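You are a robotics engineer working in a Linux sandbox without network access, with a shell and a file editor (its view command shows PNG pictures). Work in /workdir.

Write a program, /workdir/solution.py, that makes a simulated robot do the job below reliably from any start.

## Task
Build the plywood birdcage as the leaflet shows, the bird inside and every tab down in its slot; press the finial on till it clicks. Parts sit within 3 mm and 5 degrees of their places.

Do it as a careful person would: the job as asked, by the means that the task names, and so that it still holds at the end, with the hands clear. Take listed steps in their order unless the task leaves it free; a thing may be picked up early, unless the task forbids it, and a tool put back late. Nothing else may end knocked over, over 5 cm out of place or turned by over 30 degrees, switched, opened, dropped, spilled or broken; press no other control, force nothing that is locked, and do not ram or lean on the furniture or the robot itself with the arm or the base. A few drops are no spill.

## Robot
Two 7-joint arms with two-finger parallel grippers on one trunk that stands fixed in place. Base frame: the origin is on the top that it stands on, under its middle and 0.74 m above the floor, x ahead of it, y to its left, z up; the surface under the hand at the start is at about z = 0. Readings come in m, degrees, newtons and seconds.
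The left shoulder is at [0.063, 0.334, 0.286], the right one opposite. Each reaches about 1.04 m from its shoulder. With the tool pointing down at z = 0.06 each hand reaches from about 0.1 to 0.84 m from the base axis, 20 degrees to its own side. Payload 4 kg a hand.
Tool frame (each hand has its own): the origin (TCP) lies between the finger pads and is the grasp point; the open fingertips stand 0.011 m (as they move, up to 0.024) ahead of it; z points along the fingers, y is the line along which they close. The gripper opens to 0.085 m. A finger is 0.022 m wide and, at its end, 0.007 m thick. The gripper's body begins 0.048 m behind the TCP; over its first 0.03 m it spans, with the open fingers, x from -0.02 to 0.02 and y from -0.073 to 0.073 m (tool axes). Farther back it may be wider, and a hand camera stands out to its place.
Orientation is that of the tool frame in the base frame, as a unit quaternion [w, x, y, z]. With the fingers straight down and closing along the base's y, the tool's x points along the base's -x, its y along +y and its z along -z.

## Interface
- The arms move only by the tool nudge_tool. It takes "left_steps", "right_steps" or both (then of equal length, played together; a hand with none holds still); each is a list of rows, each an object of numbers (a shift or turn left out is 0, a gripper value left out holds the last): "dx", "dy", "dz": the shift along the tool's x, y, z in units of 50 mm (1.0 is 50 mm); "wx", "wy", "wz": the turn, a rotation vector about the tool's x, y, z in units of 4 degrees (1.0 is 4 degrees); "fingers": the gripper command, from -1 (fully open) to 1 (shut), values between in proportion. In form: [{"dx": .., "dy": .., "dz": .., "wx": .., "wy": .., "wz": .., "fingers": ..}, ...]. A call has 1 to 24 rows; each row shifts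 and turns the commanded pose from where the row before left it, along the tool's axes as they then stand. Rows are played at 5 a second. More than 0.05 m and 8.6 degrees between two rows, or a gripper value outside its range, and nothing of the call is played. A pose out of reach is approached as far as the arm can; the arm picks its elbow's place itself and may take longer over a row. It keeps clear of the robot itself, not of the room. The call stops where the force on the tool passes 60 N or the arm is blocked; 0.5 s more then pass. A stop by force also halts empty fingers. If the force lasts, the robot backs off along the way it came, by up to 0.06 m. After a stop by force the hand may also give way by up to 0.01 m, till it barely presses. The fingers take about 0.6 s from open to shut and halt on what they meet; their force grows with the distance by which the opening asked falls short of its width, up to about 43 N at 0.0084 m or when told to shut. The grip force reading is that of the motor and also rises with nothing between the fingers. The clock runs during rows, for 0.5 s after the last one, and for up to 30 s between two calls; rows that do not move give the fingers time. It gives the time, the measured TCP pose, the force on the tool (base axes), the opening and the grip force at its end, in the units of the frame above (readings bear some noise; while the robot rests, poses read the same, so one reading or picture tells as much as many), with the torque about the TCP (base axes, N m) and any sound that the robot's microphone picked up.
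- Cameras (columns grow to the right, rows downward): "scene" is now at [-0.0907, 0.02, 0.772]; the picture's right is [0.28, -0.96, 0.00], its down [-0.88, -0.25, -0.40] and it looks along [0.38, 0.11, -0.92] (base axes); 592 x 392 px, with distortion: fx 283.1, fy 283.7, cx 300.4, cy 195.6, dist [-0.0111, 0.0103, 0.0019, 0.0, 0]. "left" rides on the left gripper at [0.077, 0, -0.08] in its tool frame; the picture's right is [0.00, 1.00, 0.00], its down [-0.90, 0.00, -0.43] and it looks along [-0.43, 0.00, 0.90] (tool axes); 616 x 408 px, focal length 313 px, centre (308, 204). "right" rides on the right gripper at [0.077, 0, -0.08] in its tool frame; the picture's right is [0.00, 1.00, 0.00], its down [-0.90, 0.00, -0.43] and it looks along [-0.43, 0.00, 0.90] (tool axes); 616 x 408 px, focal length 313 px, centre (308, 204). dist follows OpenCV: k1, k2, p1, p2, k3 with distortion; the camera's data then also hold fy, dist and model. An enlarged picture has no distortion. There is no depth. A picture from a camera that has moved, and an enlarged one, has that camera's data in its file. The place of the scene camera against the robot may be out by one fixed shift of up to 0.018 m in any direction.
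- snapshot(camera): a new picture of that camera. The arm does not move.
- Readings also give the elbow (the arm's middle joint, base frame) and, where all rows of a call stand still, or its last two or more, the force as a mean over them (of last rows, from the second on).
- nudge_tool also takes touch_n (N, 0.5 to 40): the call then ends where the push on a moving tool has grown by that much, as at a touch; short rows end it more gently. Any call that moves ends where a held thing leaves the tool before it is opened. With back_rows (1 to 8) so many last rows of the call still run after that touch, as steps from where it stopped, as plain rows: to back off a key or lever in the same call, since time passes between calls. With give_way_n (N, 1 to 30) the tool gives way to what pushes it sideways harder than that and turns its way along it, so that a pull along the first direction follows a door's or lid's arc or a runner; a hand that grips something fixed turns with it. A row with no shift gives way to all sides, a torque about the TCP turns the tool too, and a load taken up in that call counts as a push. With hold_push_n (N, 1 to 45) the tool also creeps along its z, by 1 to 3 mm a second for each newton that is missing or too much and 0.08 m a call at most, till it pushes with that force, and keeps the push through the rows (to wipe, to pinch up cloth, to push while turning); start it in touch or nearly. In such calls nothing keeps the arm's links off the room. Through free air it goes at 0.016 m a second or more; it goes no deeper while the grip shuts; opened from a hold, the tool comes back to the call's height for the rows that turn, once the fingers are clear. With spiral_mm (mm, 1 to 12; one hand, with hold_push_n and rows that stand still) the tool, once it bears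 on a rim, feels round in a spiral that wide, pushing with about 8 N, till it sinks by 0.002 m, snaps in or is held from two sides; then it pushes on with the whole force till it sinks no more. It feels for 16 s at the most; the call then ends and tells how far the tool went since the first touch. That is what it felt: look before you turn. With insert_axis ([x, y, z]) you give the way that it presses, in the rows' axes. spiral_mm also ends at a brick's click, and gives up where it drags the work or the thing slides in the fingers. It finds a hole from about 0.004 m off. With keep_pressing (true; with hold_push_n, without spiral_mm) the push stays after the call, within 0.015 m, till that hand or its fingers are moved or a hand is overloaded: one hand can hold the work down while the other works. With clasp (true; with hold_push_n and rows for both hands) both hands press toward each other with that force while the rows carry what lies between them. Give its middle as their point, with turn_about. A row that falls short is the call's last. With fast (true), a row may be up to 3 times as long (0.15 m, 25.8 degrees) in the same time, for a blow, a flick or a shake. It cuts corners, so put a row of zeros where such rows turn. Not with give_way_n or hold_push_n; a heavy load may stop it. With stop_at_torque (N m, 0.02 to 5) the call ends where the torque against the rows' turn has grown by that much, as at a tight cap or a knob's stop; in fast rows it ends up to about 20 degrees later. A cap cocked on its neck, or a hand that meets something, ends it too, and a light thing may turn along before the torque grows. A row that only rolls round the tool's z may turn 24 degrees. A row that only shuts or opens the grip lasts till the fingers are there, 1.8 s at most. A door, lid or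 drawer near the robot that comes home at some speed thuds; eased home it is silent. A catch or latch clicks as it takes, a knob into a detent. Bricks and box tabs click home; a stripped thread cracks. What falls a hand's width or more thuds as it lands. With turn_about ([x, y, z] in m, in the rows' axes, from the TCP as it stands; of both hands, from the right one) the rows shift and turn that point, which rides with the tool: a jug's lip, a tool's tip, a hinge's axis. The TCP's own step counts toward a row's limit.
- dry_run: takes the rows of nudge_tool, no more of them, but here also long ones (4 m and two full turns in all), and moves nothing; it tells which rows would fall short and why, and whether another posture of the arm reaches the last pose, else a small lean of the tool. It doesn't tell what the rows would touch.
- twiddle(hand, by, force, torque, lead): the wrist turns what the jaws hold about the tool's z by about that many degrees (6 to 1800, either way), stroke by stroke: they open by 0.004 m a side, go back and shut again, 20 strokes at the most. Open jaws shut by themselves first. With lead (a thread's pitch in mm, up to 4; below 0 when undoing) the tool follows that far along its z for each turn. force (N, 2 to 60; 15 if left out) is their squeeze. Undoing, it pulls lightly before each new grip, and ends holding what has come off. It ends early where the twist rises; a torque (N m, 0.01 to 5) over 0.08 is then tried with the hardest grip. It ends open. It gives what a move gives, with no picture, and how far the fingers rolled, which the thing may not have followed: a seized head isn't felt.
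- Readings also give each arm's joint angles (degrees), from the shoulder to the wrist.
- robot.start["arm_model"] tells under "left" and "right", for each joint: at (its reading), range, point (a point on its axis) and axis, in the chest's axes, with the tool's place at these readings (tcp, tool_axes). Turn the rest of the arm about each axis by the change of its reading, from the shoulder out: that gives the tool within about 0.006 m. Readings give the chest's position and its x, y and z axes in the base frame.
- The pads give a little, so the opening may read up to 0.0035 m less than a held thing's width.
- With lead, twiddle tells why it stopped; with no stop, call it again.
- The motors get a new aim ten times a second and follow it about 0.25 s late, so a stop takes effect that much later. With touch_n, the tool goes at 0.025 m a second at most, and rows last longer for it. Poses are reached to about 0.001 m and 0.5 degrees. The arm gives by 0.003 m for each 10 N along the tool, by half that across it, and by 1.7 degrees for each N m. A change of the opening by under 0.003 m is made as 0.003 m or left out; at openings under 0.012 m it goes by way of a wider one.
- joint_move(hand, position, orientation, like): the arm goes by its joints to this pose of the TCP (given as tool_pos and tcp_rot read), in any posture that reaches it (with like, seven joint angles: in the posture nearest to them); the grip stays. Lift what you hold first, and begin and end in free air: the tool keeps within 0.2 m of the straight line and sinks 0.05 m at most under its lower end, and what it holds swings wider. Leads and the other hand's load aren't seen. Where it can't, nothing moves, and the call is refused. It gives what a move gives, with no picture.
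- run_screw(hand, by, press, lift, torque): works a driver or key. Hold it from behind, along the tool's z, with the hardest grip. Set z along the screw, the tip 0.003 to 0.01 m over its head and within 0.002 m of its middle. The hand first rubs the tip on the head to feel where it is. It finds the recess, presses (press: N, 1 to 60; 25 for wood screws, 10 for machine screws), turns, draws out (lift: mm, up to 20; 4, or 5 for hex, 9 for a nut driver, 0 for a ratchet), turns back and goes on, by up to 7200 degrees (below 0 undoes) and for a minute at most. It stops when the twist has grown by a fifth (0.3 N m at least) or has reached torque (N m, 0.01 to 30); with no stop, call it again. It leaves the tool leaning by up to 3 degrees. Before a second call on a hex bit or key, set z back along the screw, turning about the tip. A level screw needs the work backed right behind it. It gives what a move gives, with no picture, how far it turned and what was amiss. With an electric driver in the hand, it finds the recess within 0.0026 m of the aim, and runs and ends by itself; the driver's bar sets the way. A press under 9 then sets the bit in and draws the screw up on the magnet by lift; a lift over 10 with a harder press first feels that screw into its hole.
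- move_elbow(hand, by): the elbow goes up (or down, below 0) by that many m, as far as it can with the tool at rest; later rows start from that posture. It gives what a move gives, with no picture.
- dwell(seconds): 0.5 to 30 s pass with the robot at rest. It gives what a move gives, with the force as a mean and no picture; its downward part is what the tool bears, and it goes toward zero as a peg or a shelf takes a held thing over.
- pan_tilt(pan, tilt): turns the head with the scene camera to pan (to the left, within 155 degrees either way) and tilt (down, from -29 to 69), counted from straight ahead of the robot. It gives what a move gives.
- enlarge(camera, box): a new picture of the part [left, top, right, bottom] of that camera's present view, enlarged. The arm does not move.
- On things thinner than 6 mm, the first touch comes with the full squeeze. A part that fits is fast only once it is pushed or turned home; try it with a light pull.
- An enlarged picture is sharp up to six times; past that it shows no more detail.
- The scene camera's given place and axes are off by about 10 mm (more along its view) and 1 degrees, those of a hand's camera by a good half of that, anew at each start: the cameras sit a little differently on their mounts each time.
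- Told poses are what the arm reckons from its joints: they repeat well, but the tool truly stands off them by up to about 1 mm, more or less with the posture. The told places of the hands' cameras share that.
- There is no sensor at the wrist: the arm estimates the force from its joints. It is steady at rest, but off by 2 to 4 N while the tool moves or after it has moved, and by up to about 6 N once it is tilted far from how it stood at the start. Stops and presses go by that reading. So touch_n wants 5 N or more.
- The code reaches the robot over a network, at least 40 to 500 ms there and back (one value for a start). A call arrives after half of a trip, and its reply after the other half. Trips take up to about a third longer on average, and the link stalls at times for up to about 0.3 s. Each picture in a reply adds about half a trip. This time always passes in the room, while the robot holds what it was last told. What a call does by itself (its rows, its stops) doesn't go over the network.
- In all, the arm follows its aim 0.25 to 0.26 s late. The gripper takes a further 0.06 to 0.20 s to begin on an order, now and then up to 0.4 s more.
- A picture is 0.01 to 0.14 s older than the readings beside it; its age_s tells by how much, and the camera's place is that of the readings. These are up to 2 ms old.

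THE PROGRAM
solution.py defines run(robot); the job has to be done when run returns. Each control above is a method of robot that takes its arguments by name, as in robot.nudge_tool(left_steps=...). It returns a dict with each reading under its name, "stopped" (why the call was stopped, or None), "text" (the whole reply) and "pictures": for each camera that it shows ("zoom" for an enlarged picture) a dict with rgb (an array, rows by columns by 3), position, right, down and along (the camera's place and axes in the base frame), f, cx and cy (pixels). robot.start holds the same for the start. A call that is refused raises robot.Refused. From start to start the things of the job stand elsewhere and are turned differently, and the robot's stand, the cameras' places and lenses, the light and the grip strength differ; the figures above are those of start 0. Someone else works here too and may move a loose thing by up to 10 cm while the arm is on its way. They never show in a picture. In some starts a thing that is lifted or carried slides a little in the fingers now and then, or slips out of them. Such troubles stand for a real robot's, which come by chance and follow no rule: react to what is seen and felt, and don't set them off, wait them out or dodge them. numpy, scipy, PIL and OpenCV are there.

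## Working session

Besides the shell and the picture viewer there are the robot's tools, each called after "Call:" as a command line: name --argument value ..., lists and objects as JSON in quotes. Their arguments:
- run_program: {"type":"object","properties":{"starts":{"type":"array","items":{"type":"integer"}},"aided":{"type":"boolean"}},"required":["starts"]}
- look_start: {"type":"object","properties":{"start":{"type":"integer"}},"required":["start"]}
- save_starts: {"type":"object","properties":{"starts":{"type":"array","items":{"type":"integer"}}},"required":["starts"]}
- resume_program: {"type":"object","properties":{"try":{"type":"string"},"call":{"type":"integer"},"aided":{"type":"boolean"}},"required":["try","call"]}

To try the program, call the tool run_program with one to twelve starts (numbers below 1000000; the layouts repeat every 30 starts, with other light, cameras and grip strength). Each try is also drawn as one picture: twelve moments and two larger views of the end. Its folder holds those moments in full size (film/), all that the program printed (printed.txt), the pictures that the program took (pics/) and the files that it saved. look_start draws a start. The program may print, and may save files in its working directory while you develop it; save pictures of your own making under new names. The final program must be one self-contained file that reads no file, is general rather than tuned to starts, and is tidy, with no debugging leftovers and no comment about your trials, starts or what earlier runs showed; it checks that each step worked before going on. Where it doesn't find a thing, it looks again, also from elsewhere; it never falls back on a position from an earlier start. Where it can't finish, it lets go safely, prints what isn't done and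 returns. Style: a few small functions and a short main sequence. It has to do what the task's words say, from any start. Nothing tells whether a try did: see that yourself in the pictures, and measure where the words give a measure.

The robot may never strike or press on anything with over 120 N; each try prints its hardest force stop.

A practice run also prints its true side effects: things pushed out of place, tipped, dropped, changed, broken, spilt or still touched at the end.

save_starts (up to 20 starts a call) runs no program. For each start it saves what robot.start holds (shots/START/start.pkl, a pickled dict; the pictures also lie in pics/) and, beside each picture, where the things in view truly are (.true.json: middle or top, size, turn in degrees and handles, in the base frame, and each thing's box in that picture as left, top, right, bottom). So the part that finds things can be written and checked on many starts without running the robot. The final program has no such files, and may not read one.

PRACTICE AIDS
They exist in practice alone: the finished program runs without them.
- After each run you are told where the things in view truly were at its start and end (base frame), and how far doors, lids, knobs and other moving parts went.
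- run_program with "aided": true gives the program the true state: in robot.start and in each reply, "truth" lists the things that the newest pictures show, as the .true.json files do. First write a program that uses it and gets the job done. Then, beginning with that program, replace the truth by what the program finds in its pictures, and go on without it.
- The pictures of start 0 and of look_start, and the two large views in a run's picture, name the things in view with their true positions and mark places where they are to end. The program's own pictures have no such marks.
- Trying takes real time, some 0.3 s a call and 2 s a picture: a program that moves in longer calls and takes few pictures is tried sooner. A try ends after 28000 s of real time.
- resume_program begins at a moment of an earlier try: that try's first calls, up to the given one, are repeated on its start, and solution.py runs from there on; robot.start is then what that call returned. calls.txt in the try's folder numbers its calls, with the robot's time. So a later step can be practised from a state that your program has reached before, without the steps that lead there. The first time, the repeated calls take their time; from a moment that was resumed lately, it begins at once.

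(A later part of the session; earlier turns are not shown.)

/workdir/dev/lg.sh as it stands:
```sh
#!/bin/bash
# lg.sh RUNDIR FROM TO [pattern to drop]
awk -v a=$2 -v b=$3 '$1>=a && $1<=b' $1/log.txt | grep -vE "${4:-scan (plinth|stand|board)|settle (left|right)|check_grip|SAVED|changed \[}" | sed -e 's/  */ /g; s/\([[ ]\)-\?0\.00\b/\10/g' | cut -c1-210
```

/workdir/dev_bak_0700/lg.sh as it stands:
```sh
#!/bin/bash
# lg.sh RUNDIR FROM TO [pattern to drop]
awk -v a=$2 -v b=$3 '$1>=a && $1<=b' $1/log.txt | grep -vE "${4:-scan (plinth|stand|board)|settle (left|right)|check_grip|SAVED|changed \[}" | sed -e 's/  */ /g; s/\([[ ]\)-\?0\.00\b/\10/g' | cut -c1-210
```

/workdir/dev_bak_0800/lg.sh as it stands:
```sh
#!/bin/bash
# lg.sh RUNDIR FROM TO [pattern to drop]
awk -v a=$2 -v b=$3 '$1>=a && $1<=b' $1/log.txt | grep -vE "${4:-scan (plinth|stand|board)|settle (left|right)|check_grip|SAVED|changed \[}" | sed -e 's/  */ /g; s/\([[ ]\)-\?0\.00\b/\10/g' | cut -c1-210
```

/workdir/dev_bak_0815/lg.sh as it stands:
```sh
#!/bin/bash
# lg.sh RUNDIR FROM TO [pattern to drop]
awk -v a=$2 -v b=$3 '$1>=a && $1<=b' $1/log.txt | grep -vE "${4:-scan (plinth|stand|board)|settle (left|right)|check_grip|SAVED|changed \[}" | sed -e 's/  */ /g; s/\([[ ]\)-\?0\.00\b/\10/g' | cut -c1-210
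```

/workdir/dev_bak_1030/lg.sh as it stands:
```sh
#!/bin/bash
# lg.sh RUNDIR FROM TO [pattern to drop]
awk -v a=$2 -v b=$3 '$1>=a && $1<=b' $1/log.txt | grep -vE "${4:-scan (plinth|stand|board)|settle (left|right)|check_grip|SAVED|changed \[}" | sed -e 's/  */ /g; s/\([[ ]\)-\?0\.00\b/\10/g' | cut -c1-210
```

Call:
run_program --starts '[0,3,21,24]' --aided true

```text
start 0: the program ran to its end; ended at 893 s after 422 calls; force stops 0; side effects: none; picture: runs/039_start0/film.png
truly, at the start (base frame, m): cage plinth middle [0.333, 0.126, 0.009], turned -162.0 degrees; cage door middle [0.18, 0.29, 0.06], turned -63.0 degrees; cage side middle [0.234, 0.316, 0.06], turned -63.0 degrees; cage side middle [0.287, 0.343, 0.06], turned -63.0 degrees; cage side middle [0.341, 0.37, 0.06], turned -63.0 degrees; yellow bird middle [0.377, -0.066, 0.04], turned -74.0 degrees; roof frame middle [0.298, -0.116, 0.025], turned -74.0 degrees; slotted arch middle [0.437, -0.076, 0.035], turned -74.0 degrees; spiked arch middle [0.495, -0.059, 0.04], turned -74.0 degrees; yellow finial middle [0.223, 0.053, 0.008], turned 25.0 degrees; parts board middle [0.377, -0.093, 0.011], turned -74.0 degrees; slotted stand middle [0.261, 0.33, 0.009], turned -63.0 degrees; birdcage leaflet middle [0.647, 0.117, 0.133], turned -90.0 degrees; dark arm middle [0.388, -0.268, 0.008], turned 0.0 degrees; button tin middle [0.383, 0.7, 0.008], turned -110.0 degrees; tape dispenser middle [0.678, 0.63, 0.036], turned -76.0 degrees
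truly, at the end (base frame, m): cage plinth middle [0.333, 0.126, 0.009], turned -162.0 degrees; cage door middle [0.294, 0.113, 0.06], turned 108.0 degrees; cage side middle [0.347, 0.087, 0.06], turned 18.0 degrees; cage side middle [0.32, 0.166, 0.06], turned 19.0 degrees; cage side middle [0.373, 0.14, 0.06], turned -72.0 degrees; yellow bird middle [0.333, 0.127, 0.044], turned -72.0 degrees; roof frame middle [0.334, 0.127, 0.111], turned -72.0 degrees; slotted arch middle [0.334, 0.127, 0.135], turned -72.0 degrees; spiked arch middle [0.334, 0.127, 0.14], turned 18.0 degrees; yellow finial middle [0.334, 0.127, 0.176], turned 158.0 degrees; winder foot middle [0.368, -0.573, 0.01], turned -90.0 degrees; ribbon reel middle [0.268, 0.7, 0.008], turned -75.0 degrees; button tin middle [0.383, 0.7, 0.008], turned -110.0 degrees; peg board middle [0.381, -0.808, 0.013], turned -90.0 degrees; cross foot middle [0.368, -0.398, 0.01], turned 0.0 degrees; skein winder leaflet middle [0.647, -0.573, 0.133], turned -90.0 degrees
truly, parts that move: pink mailer right inner wall turns from 90 (shut) to 0 (open) degrees: 0 at the start, 0 to 0 on the way, 0 at the end; pink mailer right wall top turns from 90 (shut) to 0 (open) degrees: -0 at the start, -0 to -0 on the way, -0 at the end; pink mailer right outer wall turns from 90 (shut) to 0 (open) degrees: -0 at the start, -0 to -0 on the way, -0 at the end; pink mailer right back ear turns from 90 (shut) to 0 (open) degrees: 0 at the start, 0 to 0 on the way, 0 at the end
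Setback: a part slipped out of the left hand.
Setback: a part slipped out of the left hand.
ALL DONE True

start 3: the program ran to its end; ended at 853 s after 369 calls; force stops 0; side effects: none; picture: runs/039_start3/film.png
truly, at the start (base frame, m): cage plinth middle [0.268, 0.013, 0.009], turned 155.0 degrees; cage door middle [0.159, 0.269, 0.06], turned -109.0 degrees; cage side middle [0.215, 0.25, 0.06], turned -109.0 degrees; cage side middle [0.272, 0.231, 0.06], turned -109.0 degrees; cage side middle [0.329, 0.211, 0.06], turned -109.0 degrees; yellow bird middle [0.237, -0.172, 0.04], turned -86.0 degrees; roof frame middle [0.149, -0.204, 0.025], turned -86.0 degrees; slotted arch middle [0.294, -0.194, 0.035], turned -86.0 degrees; spiked arch middle [0.354, -0.19, 0.04], turned -86.0 degrees; yellow finial middle [0.461, -0.059, 0.008], turned -44.0 degrees; birdcage leaflet middle [0.595, -0.029, 0.133], turned -90.0 degrees; parts board middle [0.231, -0.198, 0.011], turned -86.0 degrees; dark arm middle [0.338, -0.368, 0.008], turned 0.0 degrees; slotted stand middle [0.244, 0.24, 0.009], turned -109.0 degrees; masking tape middle [0.623, -0.328, 0.013], turned -90.0 degrees; pale arm middle [0.338, -0.433, 0.008], turned 0.0 degrees
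truly, at the end (base frame, m): cage plinth middle [0.268, 0.012, 0.009], turned 155.0 degrees; cage door middle [0.23, 0.03, 0.06], turned -115.0 degrees; cage side middle [0.251, -0.026, 0.06], turned -25.0 degrees; cage side middle [0.286, 0.05, 0.06], turned -25.0 degrees; cage side middle [0.307, -0.005, 0.06], turned -115.0 degrees; yellow bird middle [0.268, 0.014, 0.044], turned -115.0 degrees; roof frame middle [0.269, 0.012, 0.111], turned -115.0 degrees; slotted arch middle [0.268, 0.012, 0.135], turned -115.0 degrees; spiked arch middle [0.268, 0.012, 0.14], turned -25.0 degrees; yellow finial middle [0.268, 0.012, 0.176], turned -68.0 degrees; winder foot middle [0.318, -0.673, 0.01], turned -90.0 degrees; button tin middle [0.333, 0.6, 0.008], turned -110.0 degrees; ribbon reel middle [0.218, 0.6, 0.008], turned -75.0 degrees; cross foot middle [0.318, -0.498, 0.01], turned 0.0 degrees; pink mailer right inner wall middle [0.244, 0.726, 0.002], turned to 0.0 degrees (shut 90.0, open 0.0); skein winder leaflet middle [0.597, -0.673, 0.133], turned -90.0 degrees
truly, parts that move: pink mailer right outer wall turns from 90 (shut) to 0 (open) degrees: -0 at the start, -0 to -0 on the way, -0 at the end; pink mailer right inner wall turns from 90 (shut) to 0 (open) degrees: 0 at the start, 0 to 0 on the way, 0 at the end; pink mailer right lid wing turns from 90 (shut) to 0 (open) degrees: 0 at the start, 0 to 0 on the way, 0 at the end; pink mailer right front ear turns from 90 (shut) to 0 (open) degrees: -0 at the start, -0 to -0 on the way, -0 at the end; pink mailer back wall turns from 90 (shut) to 0 (open) degrees: -0 at the start, -0 to -0 on the way, -0 at the end
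ALL DONE True

start 21: the program ran to its end; ended at 1740 s after 642 calls; force stops 0; side effects: none; picture: runs/039_start21/film.png
truly, at the start (base frame, m): cage plinth middle [0.308, -0.003, 0.009], turned -95.0 degrees; cage door middle [0.144, 0.232, 0.06], turned -108.0 degrees; cage side middle [0.202, 0.214, 0.06], turned -108.0 degrees; cage side middle [0.259, 0.196, 0.06], turned -108.0 degrees; cage side middle [0.316, 0.177, 0.06], turned -108.0 degrees; yellow bird middle [0.336, -0.152, 0.04], turned -83.0 degrees; roof frame middle [0.249, -0.188, 0.025], turned -83.0 degrees; slotted arch middle [0.393, -0.171, 0.035], turned -83.0 degrees; spiked arch middle [0.453, -0.164, 0.04], turned -83.0 degrees; yellow finial middle [0.338, -0.295, 0.008], turned 165.0 degrees; masking tape middle [0.623, -0.328, 0.013], turned -90.0 degrees; parts board middle [0.331, -0.179, 0.011], turned -83.0 degrees; dark arm middle [0.338, -0.368, 0.008], turned 0.0 degrees; birdcage leaflet middle [0.597, 0.017, 0.133], turned -90.0 degrees; pale arm middle [0.338, -0.433, 0.008], turned 0.0 degrees; slotted stand middle [0.23, 0.205, 0.009], turned -108.0 degrees
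truly, at the end (base frame, m): cage plinth middle [0.309, -0.005, 0.009], turned -95.0 degrees; cage door middle [0.267, -0.001, 0.06], turned -96.0 degrees; cage side middle [0.304, -0.047, 0.06], turned 174.0 degrees; cage side middle [0.351, -0.01, 0.06], turned -96.0 degrees; yellow bird middle [0.309, -0.004, 0.044], turned -95.0 degrees; roof frame middle [0.309, -0.005, 0.111], turned -96.0 degrees; slotted arch middle [0.309, -0.005, 0.135], turned -96.0 degrees; spiked arch middle [0.309, -0.005, 0.14], turned -6.0 degrees; yellow finial middle [0.367, -0.28, 0.008], turned 128.0 degrees; button tin middle [0.333, 0.6, 0.008], turned -110.0 degrees; winder foot middle [0.318, -0.673, 0.01], turned -90.0 degrees; ribbon reel middle [0.218, 0.6, 0.008], turned -75.0 degrees; cross foot middle [0.318, -0.498, 0.01], turned 0.0 degrees; skein winder leaflet middle [0.597, -0.673, 0.133], turned -90.0 degrees; tall peg middle [0.443, -0.853, 0.057], turned -90.0 degrees; pale arm middle [0.338, -0.433, 0.008], turned 0.0 degrees
truly, parts that move: pink mailer right outer wall turns from 90 (shut) to 0 (open) degrees: -0 at the start, -0 to -0 on the way, -0 at the end; pink mailer right front ear turns from 90 (shut) to 0 (open) degrees: -0 at the start, -0 to -0 on the way, -0 at the end; pink mailer back wall turns from 90 (shut) to 0 (open) degrees: -0 at the start, -0 to -0 on the way, -0 at the end; pink mailer right inner wall turns from 90 (shut) to 0 (open) degrees: 0 at the start, 0 to 0 on the way, 0 at the end
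Setback: the left hand fell short.
Setback: the left hand fell short.
Setback: the left hand fell short.
Setback: the left hand fell short.
Setback: the left hand fell short.
Setback: the left hand fell short.
Setback: the left hand fell short.
Setback: the left hand fell short.
Setback: the left hand fell short.
Setback: the left hand fell short.
Setback: the left hand fell short.
Setback: the left hand fell short.
Setback: the left hand fell short.
Setback: the left hand fell short.
Setback: the left hand fell short.
FAILED finial too many setbacks

start 24: the program ran to its end; ended at 1358 s after 576 calls; force stops 0; side effects: none; picture: runs/039_start24/film.png
truly, at the start (base frame, m): cage plinth middle [0.356, 0.004, 0.009], turned 22.0 degrees; cage door middle [0.228, 0.182, 0.06], turned -94.0 degrees; cage side middle [0.288, 0.178, 0.06], turned -94.0 degrees; cage side middle [0.348, 0.174, 0.06], turned -94.0 degrees; cage side middle [0.408, 0.17, 0.06], turned -94.0 degrees; yellow bird middle [0.348, -0.163, 0.04], turned -84.0 degrees; roof frame middle [0.262, -0.199, 0.025], turned -84.0 degrees; slotted arch middle [0.406, -0.183, 0.035], turned -84.0 degrees; spiked arch middle [0.465, -0.176, 0.04], turned -84.0 degrees; yellow finial middle [0.357, -0.109, 0.008], turned -117.0 degrees; birdcage leaflet middle [0.596, 0.143, 0.133], turned -91.0 degrees; parts board middle [0.344, -0.19, 0.011], turned -84.0 degrees; slotted stand middle [0.318, 0.176, 0.009], turned -94.0 degrees; dark arm middle [0.388, -0.368, 0.008], turned 0.0 degrees; pale arm middle [0.388, -0.433, 0.008], turned 0.0 degrees; masking tape middle [0.673, -0.328, 0.013], turned -90.0 degrees
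truly, at the end (base frame, m): cage plinth middle [0.356, 0.004, 0.009], turned 22.0 degrees; cage door middle [0.318, -0.012, 0.06], turned -68.0 degrees; cage side middle [0.372, -0.035, 0.06], turned -158.0 degrees; cage side middle [0.341, 0.043, 0.06], turned -158.0 degrees; cage side middle [0.395, 0.019, 0.06], turned -68.0 degrees; yellow bird middle [0.356, 0.005, 0.044], turned -68.0 degrees; roof frame middle [0.356, 0.003, 0.111], turned -68.0 degrees; slotted arch middle [0.356, 0.003, 0.135], turned -68.0 degrees; spiked arch middle [0.356, 0.003, 0.14], turned -158.0 degrees; yellow finial middle [0.357, -0.109, 0.008], turned -117.0 degrees; ribbon reel middle [0.268, 0.6, 0.008], turned -75.0 degrees; winder foot middle [0.368, -0.673, 0.01], turned -90.0 degrees; button tin middle [0.383, 0.6, 0.008], turned -110.0 degrees; pink mailer right inner wall middle [0.294, 0.726, 0.002], turned to 0.0 degrees (shut 90.0, open 0.0); pink mailer right wall top middle [0.294, 0.755, 0.002], turned to -0.0 degrees (shut 90.0, open 0.0); cross foot middle [0.368, -0.498, 0.01], turned 0.0 degrees
truly, parts that move: pink mailer right inner wall turns from 90 (shut) to 0 (open) degrees: 0 at the start, 0 to 0 on the way, 0 at the end; pink mailer right back ear turns from 90 (shut) to 0 (open) degrees: 0 at the start, 0 to 0 on the way, 0 at the end; pink mailer right wall top turns from 90 (shut) to 0 (open) degrees: -0 at the start, -0 to -0 on the way, -0 at the end
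Setback: a part slipped out of the left hand.
Setback: the bird is not in its place.
Setback: a part slipped out of the right hand.
Setback: a part slipped out of the left hand.
Setback: the spiked arch is not in its place.
Setback: no hand can take the finial.
Setback: no hand can take the finial.
Setback: no hand can take the finial.
Setback: no hand can take the finial.
Setback: no hand can take the finial.
Setback: no hand can take the finial.
Setback: no hand can take the finial.
Setback: no hand can take the finial.
Setback: no hand can take the finial.
Setback: no hand can take the finial.
Setback: no hand can take the finial.
Setback: no hand can take the finial.
Setback: no hand can take the finial.
Setback: no hand can take the finial.
Setback: no hand can take the finial.
FAILED finial too many setbacks
```

```bash
cd /workdir; d=runs/039_start21; grep SAVED $d/log.txt | tail -1; dev/lg.sh $d 255 345 | head -70; awk '$1>=285 && $1<=330' $d/trace.txt | cut -c1-170
```

```text
312   718  SAVED job 8 at call 312
255 598 plan job slotted arch left k0 seat [308.58 -5.58 114.49 0.01 -0.01 -95.73] on roof frame calls 0
255 598 pick slotted arch
260 609 best board [0.82 0.82] moved 0.9 [331.34 -177.68 0.37 0.01 -0.01 -83.38]
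262 613 best board [0.89] moved 1.3 [331.93 -178.75 0.92 -0.01 -0.01 -83.24]
262 613 scan slotted arch 0.79 [0 0 0 0 0 0]
262 613 fit slotted arch 0.83 [-0.04 -0.04 0.05 0.06 0.16 0.13] -> [393.95 -171.35 14.96 0.05 0.15 -83.11]
264 616 grasp slotted arch
267 622 = gap 0.0041 inhand [-0.46 0 0.94 0 -0.24 0] J [48, 52, -19, 67, 17, 64, -164] TRUE slotted arch-est [-0.59 0.65 -1.31] yaw -83.0 tilt 0 calls 3
267 622 insert slotted arch
268 625 carry at [308.70 -3.60 259.00 179.99 0.16 84.16] calls 1
269 625 best plinth [0.88 0.88] moved 0.8 [308.23 -4.92 0.07 0.01 0.01 -95.83]
271 634 lower 7 [-0.48 8.20 6.29 -0.27 0.15 -0.01] [-0.4, -0.3, 2.9] TRUE slotted arch-est [0.48 0.35 -0.81] yaw -96.0 tilt 0 calls 1
273 636 best plinth [0.78] moved 0.5 [308.09 -5.01 0.52 0 -0.01 -95.84]
273 636 fit slotted arch 0.75 [0 0.17 0 -0.05 0 -0.01] -> [307.60 -4.81 131.67 -0.32 0.15 -95.85]
273 636 measure_plate inhand [-0.46 0.23 1.73 0.05 -0.24 0.01] J [35, 25, -26, 102, 13, 57, -150] TRUE slotted arch-est [0.29 -0.13 -0.12] yaw -96.0 tilt 0 {'afresh': False} calls 4
278 642 settle (0, 0)[0.39 -0.36 0.05 0.35 -0.13 -0.02] calls 4
279 645 lower 7 [0.37 0.15 -0.26 0.01 0.02 -0.01] [-0.3, -0.8, 0.0] TRUE slotted arch-est [-0.19 0.38 -0.72] yaw -96.0 tilt 0 calls 1
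281 648 let_go TRUE slotted arch-est [-0.09 -0.01 -0.97] yaw -96.0 tilt 0 calls 2
283 650 best plinth [0.85] moved 0.5 [308.30 -4.59 0.25 -0.02 0 -95.96]
283 650 scan slotted arch 0.73 [0 0 0 0 0 0]
283 650 fit slotted arch 0.87 [-0.27 -0.10 0.23 -0.07 -0.16 -0.04] -> [308.26 -4.30 114.48 -0.09 -0.16 -96.00]
283 650 sits_right TrueTRUE slotted arch-est [-0.33 -0.41 -0.70] yaw -96.0 tilt 0 calls 2
285 656 plan job spiked arch left k2 seat [308.33 -4.59 114.25 0 0.02 -5.96] on roof frame calls 0
285 656 pick spiked arch
289 666 best board [0.85 0.85] moved 1.4 [331.30 -177.67 0.53 0.01 -0.01 -83.19]
292 672 best board [0.95] moved 0.7 [331.62 -177.93 1.07 0.01 -0.01 -83.32]
292 672 scan spiked arch 0.86 [0 0 0 0 0 0]
292 672 fit spiked arch 0.96 [-0.04 -0.18 -0.08 -0.12 -0.08 0.18] -> [453.10 -163.65 15.00 -0.11 -0.09 -83.14]
293 674 grasp spiked arch
296 680 = gap 0.0041 inhand [0.01 0 -0.18 0 -0.01 0] J [44, 54, -15, 64, 13, 64, -155] TRUE spiked arch-est [0.07 -0.33 -0.68] yaw -83.0 tilt 0 calls 3
296 680 insert spiked arch
299 694 carry at [289.80 -2.90 260.10 179.77 0.10 174.04] calls 3
300 694 best plinth [0.78 0.78] moved 1.0 [307.92 -5.47 -0.06 0.06 -0.01 -95.86]
302 705 lower 7 [0.26 41.47 6.39 0.02 -0.07 -0.22] [-0.5, -0.2, 1.8] TRUE spiked arch-est [0.77 0.21 -1.32] yaw -6.0 tilt 0 calls 1
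304 706 best plinth [0.81] moved 0.8 [307.76 -4.77 0.22 0.01 0 -96.03]
304 706 fit spiked arch 0.58 [0 0.03 0 -0.06 0 -0.16] -> [308.12 -4.66 145.77 -0.07 0.10 -5.89]
304 706 measure_plate inhand [0.01 0.13 0.70 0.06 -0.01 0.16] J [42, 22, -18, 104, 8, 56, 123] TRUE spiked arch-est [0.83 -0.36 0.23] yaw -6.0 tilt 0 {'afresh': False} calls 4
306 710 settle (0, 0)[0.59 -0.09 0.05 -0.19 0.10 0.26] calls 1
307 712 settle (0, 0)[-0.62 -0.11 -0.45 -0.19 0.10 0.26] calls 1
308 714 lower 7 [0.52 -0.54 -0.22 -0.18 -0.01 0.14] [0.1, -0.8, 2.2] TRUE spiked arch-est [0.79 0.28 -0.01] yaw -6.0 tilt 0 calls 1
310 717 let_go TRUE spiked arch-est [1.26 -0.23 -0.22] yaw -6.0 tilt 0 calls 2
312 718 best plinth [0.78] moved 0.7 [308.35 -5.08 0.39 0.02 0 -95.83]
312 718 scan spiked arch 0.94 [0 0 0 0 0 0]
312 718 fit spiked arch 0.91 [-0.16 -0.04 0.24 -0.06 0.05 0.09] -> [308.15 -5.10 114.63 -0.06 0.03 -5.74]
312 718 sits_right TrueTRUE spiked arch-est [0.70 0.07 -0.39] yaw -6.0 tilt 0 calls 2
316 732 search finial
318 736 best finial [0.91 0.91 0.71 0.71] moved 3.2 [349.26 -287.82 11.07 -179.99 78.02 36.29]
318 736 plan job NONE calls 0
318 736 plan raise NONE calls 0
318 736 plan lay0 finial right k4 seat [380.76 -280.00 11.09 180.00 78.00 0] on None calls 0
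318 736 pick finial
322 755 best finial [0.95 0.89] moved 1.2 [349.16 -286.59 11.08 179.99 77.77 36.95]
324 758 grasp finial
329 767 = gap 0.0173 inhand [-1.87 0 -1.28 0 -0.32 0] J [-2, 38, -25, 118, 27, 50, -5] TRUE finial-est [-0.67 0.72 -0.26] yaw 165.0 tilt 102 calls 5
329 767 set_down finial finial
330 770 carry at [372.00 -280.30 123.30 -179.76 19.34 0.04] calls 1
334 780 let_go TRUE finial-est [-0.16 0 -0.20] yaw 128.0 tilt 102 calls 2
334 780 search finial
336 783 best finial [0.90 0.73 0.72 0.59] moved 1.5 [381.25 -281.44 11.07 -180.00 78.00 1.06]
336 783 plan job NONE calls 0
336 783 plan raise finial left k5 seat [530.00 -240.00 4.00 0 0 0] on None calls 0
336 783 pick finial
286 658.3 nudge l 1 [314.90 633.60 330.60 179.68 0.40 49.90] [-40, 12, 13, 88, -3, 80, 4] elb [0.1248, 0.3921, 0.697] F [0.2, -1.4, 0.5] gap 0.018 
287 662.4 nudge l 12 [381.10 261.50 295.20 180.00 0.00 72.59] [-1, 5, -14, 104, 1, 71, -86] elb [0.0921, 0.336, 0.7049] F [-1.3, 0.2, 1.0] gap 0.018 
288 665.9 nudge l 12 [450.30 -146.80 258.40 -179.78 -0.42 96.65] [46, 47, -14, 45, 10, 89, -152] elb [0.2791, 0.1139, 0.5732] F [0.0, 0.2, 1.5] gap 0.018 
290 669.7 nudge l 4 [451.80 -146.30 107.00 179.77 0.26 96.65] [44, 53, -14, 63, 12, 66, -154] elb [0.3031, 0.102, 0.5429] F [-0.6, -1.5, 0.6] gap 0.018 
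291 671.6 nudge l 1 [450.90 -145.90 105.70 -179.91 0.08 96.97] [44, 53, -14, 63, 12, 66, -155] elb [0.303, 0.1008, 0.542] F [-0.1, -0.2, 1.1] gap 0.018 
293 673.8 nudge l 1 [450.90 -145.20 100.80 -179.84 -0.01 96.97] [44, 53, -14, 63, 12, 65, -155] elb [0.3038, 0.1, 0.5409] F [-1.1, -0.4, 1.3] gap 0.018 
294 676.4 nudge l 5 [451.10 -145.80 60.00 -179.84 -0.01 96.97] [44, 56, -15, 65, 14, 61, -156] elb [0.3149, 0.093, 0.522] F [0.1, -1.3, 1.9] gap 0.018 
295 677.9 nudge l 1 [451.10 -145.70 60.80 -179.91 0.08 96.97] [44, 56, -15, 65, 14, 61, -156] elb [0.3148, 0.094, 0.5231] F [0.3, -1.4, 2.1] gap 0.0041 
296 679.6 nudge l 4 [450.80 -145.80 90.50 -179.84 -0.01 96.97] [44, 54, -15, 64, 13, 64, -155] elb [0.3082, 0.0991, 0.5359] F [0.5, -0.8, -0.1] gap 0.0041 
297 685.3 nudge l 23 [377.00 -78.70 260.10 179.64 0.01 -34.30] [27, 38, -48, 73, 27, 80, -38] elb [0.292, 0.2209, 0.62] F [0.3, -1.2, 1.0] gap 0.0041 
298 690.7 nudge l 22 [290.20 -2.80 260.30 179.89 -0.01 174.04] [7, 48, -92, 95, 48, 88, 83] elb [0.365, 0.3019, 0.5739] F [1.3, -0.9, 0.8] gap 0.0041 
299 694.3 move_ l 0 [289.80 -2.90 260.10 179.77 0.10 174.04] [41, 17, -19, 96, 6, 68, 124] elb [0.156, 0.255, 0.688] F [0.0, -1.1, 0.9] gap 0.0041 
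301 699.9 nudge l 4 [294.30 38.20 207.10 179.99 0.11 174.04] [38, 16, -17, 108, 6, 56, 129] elb [0.156, 0.2621, 0.6899] F [-0.2, -0.5, -0.3] gap 0.0041 
302 704.7 nudge l 20 [294.30 37.70 166.10 179.99 0.11 173.93] [38, 20, -16, 112, 8, 49, 127] elb [0.1759, 0.245, 0.681] F [-0.5, -0.2, 1.8] gap 0.0041 stopped in row 19 (
303 706.4 nudge l 4 [290.30 -2.90 192.50 -179.99 -0.11 174.27] [42, 22, -18, 104, 8, 56, 123] elb [0.1781, 0.2318, 0.6781] F [0.3, -0.4, 0.8] gap 0.0041 
305 708.6 nudge l 1 [289.30 -3.30 188.90 -179.99 -0.11 174.38] [42, 22, -18, 104, 8, 55, 123] elb [0.1789, 0.2299, 0.6768] F [-0.4, -0.5, 0.2] gap 0.0041 
306 709.8 nudge l 1 [290.50 -3.10 185.00 -179.88 -0.11 174.38] [42, 22, -18, 104, 8, 54, 123] elb [0.181, 0.229, 0.6759] F [-0.8, -0.2, 1.3] gap 0.0041 
307 711.5 nudge l 4 [289.30 -3.00 169.50 -179.88 -0.11 174.38] [42, 24, -17, 106, 8, 52, 122] elb [0.187, 0.222, 0.672] F [0.8, 0.0, 1.8] gap 0.0041 
308 713.7 nudge l 6 [290.30 -3.50 160.70 -179.89 0.01 174.27] [42, 24, -17, 107, 9, 50, 122] elb [0.191, 0.218, 0.6698] F [0.1, -0.8, 2.2] gap 0.0041 stopped in row 6 (le
309 715.1 nudge l 1 [290.30 -3.30 160.70 -179.88 -0.11 174.38] [42, 24, -17, 107, 9, 50, 122] elb [0.191, 0.218, 0.6698] F [0.1, -0.6, 1.8] gap 0.018 
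310 716.7 nudge l 3 [289.80 -3.10 205.90 -179.77 -0.10 174.38] [41, 20, -19, 102, 7, 58, 123] elb [0.174, 0.2391, 0.6811] F [1.1, -0.1, -0.9] gap 0.018 
311 718.3 nudge l 3 [282.00 -72.50 229.20 179.66 -0.13 173.93] [48, 26, -20, 89, 10, 67, 116] elb [0.1881, 0.1981, 0.6641] F [0.2, -1.0, 0.5] gap 0.018 
313 724.4 nudge l 20 [352.10 269.50 296.00 -179.90 -0.35 -68.24] [18, 0, 7, 109, 0, 71, 57] elb [0.0602, 0.336, 0.707] F [0.3, -0.7, 1.1] gap 0.018 
314 729.1 nudge l 19 [316.00 634.00 333.20 -179.95 0.10 49.90] [-15, 14, 45, 89, -10, 81, 11] elb [0.1619, 0.365, 0.6931] F [0.7, 0.3, -0.8] gap 0.018 
315 732.3 joint l 0 [315.60 633.90 333.60 179.80 -0.16 50.05] [-50, 12, 1, 88, 0, 80, 0] elb [0.112, 0.4, 0.698] F [-0.6, 0.0, 0.6] gap 0.018 
317 736.4 nudge r 11 [358.20 -288.10 260.40 -179.88 0.10 10.21] [-16, 4, -25, 112, 2, 64, 1] elb [0.08, -0.3417, 0.706] F [0.7, -0.4, 1.0] gap 0.018 
319 744.0 nudge r 1 [358.30 -288.50 260.40 -179.88 0.10 10.10] [-16, 4, -25, 112, 2, 64, 1] elb [0.08, -0.3417, 0.706] F [0.7, -0.5, 0.8] gap 0.0319 
320 746.8 nudge r 9 [354.50 -284.20 262.60 179.80 19.82 36.17] [-9, 18, -32, 100, 14, 84, 8] elb [0.1869, -0.3561, 0.6859] F [2.3, 0.1, 1.4] gap 0.0319 
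321 755.4 nudge r 5 [353.30 -284.20 70.40 -179.89 20.34 36.26] [-2, 38, -26, 115, 26, 54, -5] elb [0.315, -0.3472, 0.6201] F [1.6, 0.0, 2.9] gap 0.0319 
323 757.4 nudge r 1 [353.60 -284.40 66.50 179.78 19.85 36.65] [-2, 38, -26, 115, 26, 53, -5] elb [0.3162, -0.346, 0.62] F [2.1, 1.2, 2.6] gap 0.0319 
324 758.5 nudge r 1 [352.10 -283.70 65.60 -179.70 19.58 37.33] [-2, 38, -26, 116, 26, 52, -4] elb [0.3161, -0.3469, 0.62] F [1.7, 0.5, 2.9] gap 0.0319 
325 761.0 nudge r 5 [342.00 -291.70 28.20 179.86 19.84 37.14] [-1, 42, -23, 119, 30, 45, -8] elb [0.339, -0.339, 0.6] F [0.9, 0.3, 2.0] gap 0.0319 
326 762.5 nudge r 3 [342.20 -291.70 25.70 179.89 19.81 36.67] [-1, 42, -22, 119, 30, 45, -8] elb [0.341, -0.3391, 0.5991] F [0.3, 1.1, 6.4] gap 0.0319 
327 764.1 nudge r 1 [343.10 -291.60 26.50 179.91 19.45 36.78] [-1, 42, -22, 119, 30, 45, -8] elb [0.3401, -0.3389, 0.5999] F [0.8, 2.7, 7.5] gap 0.0173 
328 765.8 nudge r 4 [341.70 -291.70 54.30 179.87 19.70 36.77] [-2, 38, -24, 118, 28, 49, -6] elb [0.319, -0.345, 0.6172] F [1.2, 1.6, -1.5] gap 0.0173 
329 766.9 nudge r 1 [344.30 -291.20 56.60 179.87 19.70 36.77] [-2, 38, -25, 118, 27, 50, -5] elb [0.3181, -0.3459, 0.618] F [0.5, 0.8, -1.7] gap 0.0173 
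330 769.9 nudge r 10 [372.00 -280.30 123.30 -179.76 19.34 0.04] [-9, 32, -22, 108, 9, 61, -18] elb [0.2781, -0.372, 0.6429] F [0.6, 0.7, 1.1] gap 0.0173 
```

```bash
cd /workdir; d=runs/039_start24; grep SAVED $d/log.txt | tail -1; dev/lg.sh $d 56 150 | head -70; echo ....; dev/lg.sh $d 330 470 | head -90
```

```text
486  1042  SAVED job 8 at call 486
 58 130 best plinth [0.96 0.96 0.57 0.30] moved 13.5 [367.51 -3.47 0 0 0 -67.89]
 59 130 spot_finial finial
 61 130 best finial [0.83 0.83 0.59 0.55] moved 11.0 [350.28 -96.07 11.08 180.00 78.01 113.03]
 62 130 plan job bird left k0 seat [356.22 3.91 18.00 0 0 -67.79] on plinth calls 0
 62 130 pick bird
 67 144 best board [0.65 0.65] moved 1.2 [343.56 -188.78 0.16 0.01 -0.01 -83.76]
 69 147 best board [0.82] moved 0.8 [343.87 -189.45 0.52 -0.02 0.01 -83.68]
 69 147 scan bird 0.99 [0 0 0 0 0 0]
 69 147 fit bird 0.94 [0.15 0.06 0.07 -0.01 0.37 -0.04] -> [348.65 -163.92 14.59 -0.03 0.38 -83.72]
 71 150 grasp bird
 74 154 = gap 0.0061 inhand [-0.16 0 -0.89 0 -0.20 0] J [59, 47, -2, 74, 2, 60, -157] TRUE bird-est [-0.61 0.07 -0.80] yaw -84.0 tilt 0 calls 3
 74 154 insert bird
 75 156 carry at [356.30 5.00 124.00 179.90 -0.06 112.43] calls 1
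 76 156 best plinth [0.93 0.93] moved 0.2 [356.36 3.97 -0.05 0 0.01 -67.81]
 78 159 ! nudge_tool stopped in row 1 (left hand): the held thing left the tool; the commanded pose is now the measured one [[-0.5, 0.3, -0.7]] []
 78 159 TROUBLE a part slipped out of the left hand
 78 159 regroup
 85 172 best board [0.78 0.76] moved 2.4 [343.76 -187.02 0.06 0 -0.01 -84.09]
 85 172 best stand [0.82 0.82] moved 0.7 [318.02 172.34 -0.26 0.01 0 -93.53]
 85 172 best plinth [0.85 0.85] moved 0.5 [355.85 4.01 -0.08 0 0 -67.97]
 88 182 best plinth [0.82 0.82] moved 0.5 [356.33 3.99 0.13 0 0 -67.83]
 90 185 best plinth [0.74] moved 0.6 [356.46 3.68 -0.35 0 0 -67.80]
 90 185 scan bird 0.05 [0 0 0 0 0 0]
 90 185 fit bird 0.04 [0 -0.02 0.16 0.17 -0.06 -1.42] -> [356.45 3.68 17.82 0.17 -0.06 -69.23]
 90 185 sits_right FalseTRUE bird-est [34.04 -22.75 -19.31] yaw -140.0 tilt 95 calls 2
 90 185 plan job bird left k3 seat [356.46 3.68 17.65 0 0 -67.80] on plinth calls 0
 90 185 pick bird
 95 196 best plinth [0.90 0.90] moved 0.8 [356.73 3.01 -0.34 0 -0.01 -67.97]
 97 199 best plinth [0.91] moved 0.7 [356.41 3.48 0.02 0.01 -0.01 -67.89]
 97 199 scan bird 0.01 [0 0 0 0 0 0]
 97 199 fit bird 0.03 [0.01 0.18 -0.01 -0.14 0.01 -0.06] -> [356.56 3.53 18.18 0.04 -0.06 -69.37]
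 97 199 TROUBLE the bird is not in its place
 97 199 regroup
102 208 best board [0.77 0.77] moved 0.3 [343.73 -187.27 -0.03 0 0 -83.97]
102 208 best stand [0.82 0.82] moved 0.3 [318.00 172.30 -0.25 0.01 0.01 -93.52]
102 208 best plinth [0.98 0.98] moved 0.8 [355.81 3.99 -0.08 0 0 -67.97]
102 208 search bird
103 208 changes [[0.385, -0.03]] calls 1
106 219 best bird [0.81 0.80 0.80 0.80] moved 65.1 [373.43 1.57 29.53 -95.64 -0.76 -140.20]
106 219 plan job NONE calls 0
106 219 plan raise bird right k2 seat [355.81 3.99 17.92 0 0 -112.97] on plinth calls 0
106 219 pick bird
111 260 best bird [0.61] moved 2.3 [373.12 0.30 27.59 -92.10 -0.51 -139.82]
112 261 grasp bird
116 267 = gap 0.012 inhand [2.93 0 -3.08 0 -0.01 0] J [10, 52, -10, 96, -40, 61, 142] TRUE bird-est [-0.54 0.07 -3.26] yaw -139.0 tilt 95 calls 4
116 267 insert bird
118 273 carry at [339.70 10.70 275.10 -179.85 44.88 157.10] calls 2
120 282 best plinth [0.80] moved 0.5 [355.43 3.70 -0.36 -0.01 -0.01 -67.82]
120 282 scan bird 0.73 [0 2.78 -0.82 2.50 0 0]
120 282 fit bird 0.78 [0.21 0.54 0.29 -0.34 -0.92 -0.05] -> [359.10 1.33 50.95 2.07 -1.13 -113.13]
120 282 fit bird 0.78 [0.01 0.03 -0.01 -0.27 -0.03 -0.02] -> [359.12 1.30 50.94 1.80 -1.16 -113.15]
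120 282 measure_raised inhand [2.01 0.23 -0.44 0.74 -1.89 -0.61] J [84, 46, 7, 110, 54, 51, 34] TRUE bird-est [-0.04 -0.15 0.60] yaw -113.0 tilt 3 {'afresh': False} calls 2
124 286 settle (0, 0)[0.27 0.47 -0.63 0.24 0.34 -0.10] calls 3
125 287 lower 7 [0.07 -0.31 9.22 0.08 0.37 0.05] [-3.4, 1.8, 3.6] TRUE bird-est [0.53 -0.69 -0.36] yaw -113.0 tilt 4 calls 1
126 289 lower 12 [-0.02 -0.35 9.12 0.08 0.37 0.05] [-3.5, 1.1, 3.1] TRUE bird-est [0.53 -0.79 -0.26] yaw -113.0 tilt 6 calls 1
129 291 best plinth [0.82] moved 0.4 [355.79 3.86 -0.14 0 -0.02 -67.84]
129 291 scan bird 0.79 [0 -0.38 -0.10 -2.50 0 0.04]
129 291 fit bird 0.87 [0.02 -2.10 0.17 -1.35 -0.20 0.06] -> [352.98 5.07 52.44 -3.68 -0.30 -112.71]
129 291 fit bird 0.90 [-0.03 -0.73 -0.02 -1.08 0.05 0.05] -> [352.32 5.38 52.47 -4.76 -0.25 -112.66]
129 291 measure_raised inhand [1.41 0.28 -2.47 0.76 3.04 -0.79] J [83, 44, 6, 110, 54, 50, 33] TRUE bird-est [1.25 -0.72 0.13] yaw -113.0 tilt 6 {'afresh': False} calls 2
134 296 settle (0, 0)[-0.16 0.27 -0.54 -0.21 -0.26 0.24] calls 4
135 298 lower 7 [-0.25 -0.31 0.26 -0.21 -0.26 0.24] [-2.4, 1.6, 3.5] TRUE bird-est [1.84 -1.35 0.39] yaw -113.0 tilt 1 calls 1
137 300 let_go TRUE bird-est [0.77 0.07 0.64] yaw -113.0 tilt 0 calls 2
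137 300 plan job bird right k4 seat [355.79 3.86 17.86 0 -0.02 -67.84] on plinth calls 0
137 300 pick bird
140 307 best plinth [0.88 0.88] moved 1.2 [356.47 4.82 0.11 0 0 -67.86]
142 309 best plinth [0.89] moved 0.9 [356.79 3.97 -0.13 0 0 -67.95]
142 309 scan bird 0.95 [0 0 0 0 0 0]
142 309 fit bird 0.91 [0.42 0.20 0.24 -0.09 0.03 -0.16] -> [356.81 3.50 18.11 -0.09 0.04 -113.11]
143 311 grasp bird
....
331 688 let_go TRUE roof frame-est [0.26 0.62 -0.28] yaw -68.0 tilt 0 calls 2
333 689 best plinth [0.78] moved 1.2 [355.64 3.26 0.06 -0.01 0.05 -67.97]
333 689 scan roof frame 0.84 [0 0 -0.50 0 0 0]
333 689 fit roof frame 0.84 [0.44 0.34 0.63 -0.17 -0.01 0.06] -> [356.16 2.91 108.19 -0.17 0.03 -67.92]
333 689 sits_right TrueTRUE roof frame-est [1.32 0.82 -0.06] yaw -68.0 tilt 0 calls 2
336 698 plan job slotted arch left k0 seat [355.68 3.18 114.06 -0.01 0.05 -67.97] on roof frame calls 0
336 698 pick slotted arch
341 707 best board [0.85 0.85] moved 1.3 [343.79 -188.93 0.30 0.01 -0.01 -83.65]
343 710 best board [0.84] moved 0.8 [343.55 -188.54 0.97 0 0 -83.67]
343 710 scan slotted arch 0.76 [0 0 0 0 0 0]
343 710 fit slotted arch 0.89 [0.34 0.23 -0.01 0.11 0.15 -0.06] -> [405.93 -181.96 14.96 0.11 0.15 -83.72]
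344 712 grasp slotted arch
347 716 = gap 0.004 inhand [0.28 0 -0.75 0 -0.33 0] J [49, 54, -16, 62, 15, 66, -161] TRUE slotted arch-est [-0.16 -1.06 -1.51] yaw -83.0 tilt 0 calls 3
347 716 insert slotted arch
348 719 carry at [357.60 3.20 259.30 -179.39 -0.28 111.86] calls 1
349 719 best plinth [0.90 0.90] moved 1.3 [356.67 3.96 0.20 -0.01 0.02 -67.97]
351 728 lower 7 [0.36 9.14 5.96 0.10 0.12 -0.43] [-0.7, 0.2, -0.1] TRUE slotted arch-est [-0.31 -0.95 -0.61] yaw -68.0 tilt 0 calls 1
353 729 best plinth [0.80] moved 0.3 [356.98 4.01 0.24 0 0 -67.99]
353 729 fit slotted arch 0.60 [0 0.47 0 0.18 0 -0.01] -> [356.52 4.78 131.21 0.37 0.21 -67.84]
353 729 measure_plate inhand [0.28 0.31 -0.30 -0.18 -0.33 0.01] J [38, 26, -14, 98, 8, 57, -167] TRUE slotted arch-est [-0.42 -0.65 -0.65] yaw -68.0 tilt 0 {'afresh': False} calls 4
358 733 settle (0, 0)[0.74 0.17 0.46 -0.04 -0.20 0.15] calls 4
359 736 lower 7 [0.81 -0.06 0.06 -0.10 -0.11 0.15] [-0.1, 0.2, -0.3] TRUE slotted arch-est [-0.25 -0.30 -0.75] yaw -68.0 tilt 0 calls 1
361 738 let_go TRUE slotted arch-est [0.02 -1.02 -0.69] yaw -68.0 tilt 0 calls 2
363 739 best plinth [0.77] moved 0.3 [356.93 4.01 0.52 0 -0.01 -67.98]
363 739 scan slotted arch 0.71 [0 0 0 0 0 0]
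363 739 fit slotted arch 0.81 [0.19 -0.04 0.24 -0.11 -0.20 0.05] -> [356.96 3.84 114.77 -0.11 -0.20 -67.93]
363 739 sits_right TrueTRUE slotted arch-est [0.07 -1.04 -0.97] yaw -68.0 tilt 0 calls 2
367 748 plan job spiked arch left k2 seat [356.93 4.03 114.52 0.01 0 -157.98] on roof frame calls 0
367 748 pick spiked arch
371 756 best board [0.93 0.90] moved 1.3 [344.35 -187.94 0.90 0.01 -0.02 -83.71]
373 759 best board [0.93] moved 1.1 [344.29 -189.03 0.60 0.01 0 -83.78]
373 759 scan spiked arch 0.87 [0 0 0 0 0 0]
373 759 fit spiked arch 0.85 [-0.07 0.03 -0.09 -0.01 0 0.01] -> [466.08 -175.69 14.53 0 -0.01 -83.77]
374 760 grasp spiked arch
377 765 = gap 0.004 inhand [0.61 0 -0.82 0 -0.17 0] J [46, 56, -12, 58, 11, 67, -153] TRUE spiked arch-est [0.03 0.10 -0.93] yaw -84.0 tilt 0 calls 3
377 765 insert spiked arch
378 767 ! nudge_tool stopped in row 5 (left hand): the held thing left the tool; the commanded pose is now the measured one [[0.6, 0.3, -1.3]] []
378 767 TROUBLE a part slipped out of the left hand
378 767 regroup
384 778 best board [0.75 0.75] moved 2.5 [343.87 -186.58 0.08 -0.01 -0.01 -84.13]
384 778 best stand [0.99 0.98] moved 2.6 [318.72 173.57 -0.48 -0.02 -0.01 -93.50]
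384 778 best plinth [0.78 0.78] moved 2.3 [354.67 3.69 -0.34 0.02 0 -67.96]
384 778 plan job spiked arch left k3 seat [354.63 3.67 113.66 0 0.02 -157.96] on roof frame calls 0
384 778 pick spiked arch
388 792 best board [0.70 0.70] moved 3.8 [344.39 -190.32 0.44 0.01 0.01 -83.70]
392 798 best board [0.79] moved 0.7 [343.91 -190.81 0.60 0.01 0 -83.59]
392 798 scan spiked arch 0.22 [0 0 0 -0.75 0 0]
392 798 fit spiked arch 0.35 [-0.01 0.22 0.02 -0.26 -0.12 -0.31] -> [465.89 -177.03 14.54 -1.02 -0.13 -83.89]
392 798 TROUBLE the spiked arch is not in its place
392 798 regroup
398 812 best board [0.96 0.95] moved 4.4 [343.98 -186.45 0.15 0 -0.01 -84.05]
398 812 best stand [0.96 0.96] moved 0.6 [318.71 173.25 -0.46 -0.02 -0.01 -93.72]
398 812 best plinth [0.77 0.77] moved 0.3 [354.65 3.69 -0.34 0.02 0 -67.95]
398 812 search spiked arch
399 812 changes [[0.46, -0.096], [0.465, -0.181]] calls 1
402 823 best spiked arch [0.88 0.88 0.88 0.88] moved 49.1 [449.64 -125.19 12.53 -81.19 -9.97 -60.19]
402 823 plan job NONE calls 0
402 823 plan raise NONE calls 0
402 823 plan lay0 spiked arch left k18 seat [144.00 -40.00 2.00 -90.00 0 -90.00] on None calls 0
402 823 pick spiked arch
408 859 best spiked arch [0.85] moved 2.2 [448.58 -126.82 11.40 -79.66 -9.92 -60.53]
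410 862 grasp spiked arch
414 868 = gap 0.0185 inhand [-1.19 0 -2.02 0 0.04 0] J [53, 60, -18, 59, 43, 73, 27] TRUE spiked arch-est [-0.49 0.19 -1.39] yaw -58.0 tilt 83 calls 4
414 868 set_down spiked arch spiked arch
416 873 carry at [166.30 -75.50 263.40 179.89 20.17 -139.84] calls 2
420 889 let_go TRUE spiked arch-est [-1.00 2.00 0] yaw -86.0 tilt 90 calls 2
420 889 search spiked arch
424 902 changes [[0.162, -0.039], [0.461, -0.171]] calls 4
427 909 best spiked arch [0.98 0.98 0.98 0.97] moved 8.2 [143.75 -39.66 3.79 -90.03 0.57 -86.35]
427 909 plan job NONE calls 0
427 909 plan raise spiked arch left k21 seat [465.82 -173.76 14.14 0 -0.01 -84.05] on board calls 0
427 909 pick spiked arch
435 948 best spiked arch [0.84] moved 2.3 [143.72 -40.71 1.80 -89.88 0.17 -86.50]
436 949 grasp spiked arch
441 956 = gap 0.0199 inhand [-2.33 0 -0.76 0 -0.05 0] J [61, 50, 1, 92, -15, 72, -15] TRUE spiked arch-est [-0.57 1.48 0.13] yaw -86.0 tilt 90 calls 5
441 956 insert spiked arch
444 964 carry at [438.80 -149.80 288.70 -124.25 -38.49 -36.50] calls 3
446 972 best board [0.98] moved 3.7 [343.80 -190.19 0.02 0 0 -83.77]
446 972 scan spiked arch 0.90 [0 0 0 0 0 0]
446 972 fit spiked arch 0.92 [0.36 -0.55 1.09 -0.32 -0.82 -0.06] -> [466.44 -174.17 59.31 -0.30 -0.97 -83.97]
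446 972 fit spiked arch 0.92 [0 0 0.02 0.01 0.01 0] -> [466.43 -174.17 59.33 -0.29 -0.96 -83.97]
446 972 measure_raised inhand [-2.05 -0.62 -1.41 -0.67 -0.25 -0.52] J [86, 71, 21, 61, 42, 76, -80] TRUE spiked arch-est [-0.52 0.72 -0.32] yaw -84.0 tilt 1 {'afresh': False} calls 2
449 976 settle (0, 0)[-0.73 0.02 0.15 0.17 -0.20 -0.23] calls 2
452 979 settle (0, 0)[0.25 -0.29 0.25 0.17 -0.20 -0.23] calls 3
453 981 lower 7 [-0.12 0.25 0.34 0.42 0.04 -0.05] [0.7, 1.1, 1.1] TRUE spiked arch-est [-0.62 0.78 -0.36] yaw -84.0 tilt 0 calls 1
455 983 let_go TRUE spiked arch-est [-0.58 0.89 -0.02] yaw -84.0 tilt 0 calls 2
455 983 plan job spiked arch right k0 seat [354.62 3.67 113.66 0 0.02 -157.95] on roof frame calls 0
455 983 pick spiked arch
464 1005 best board [0.92 0.92] moved 1.4 [343.54 -189.06 0.78 0 -0.01 -83.74]
466 1008 best board [0.87] moved 1.1 [344.04 -188.08 0.93 0.01 0 -83.84]
```

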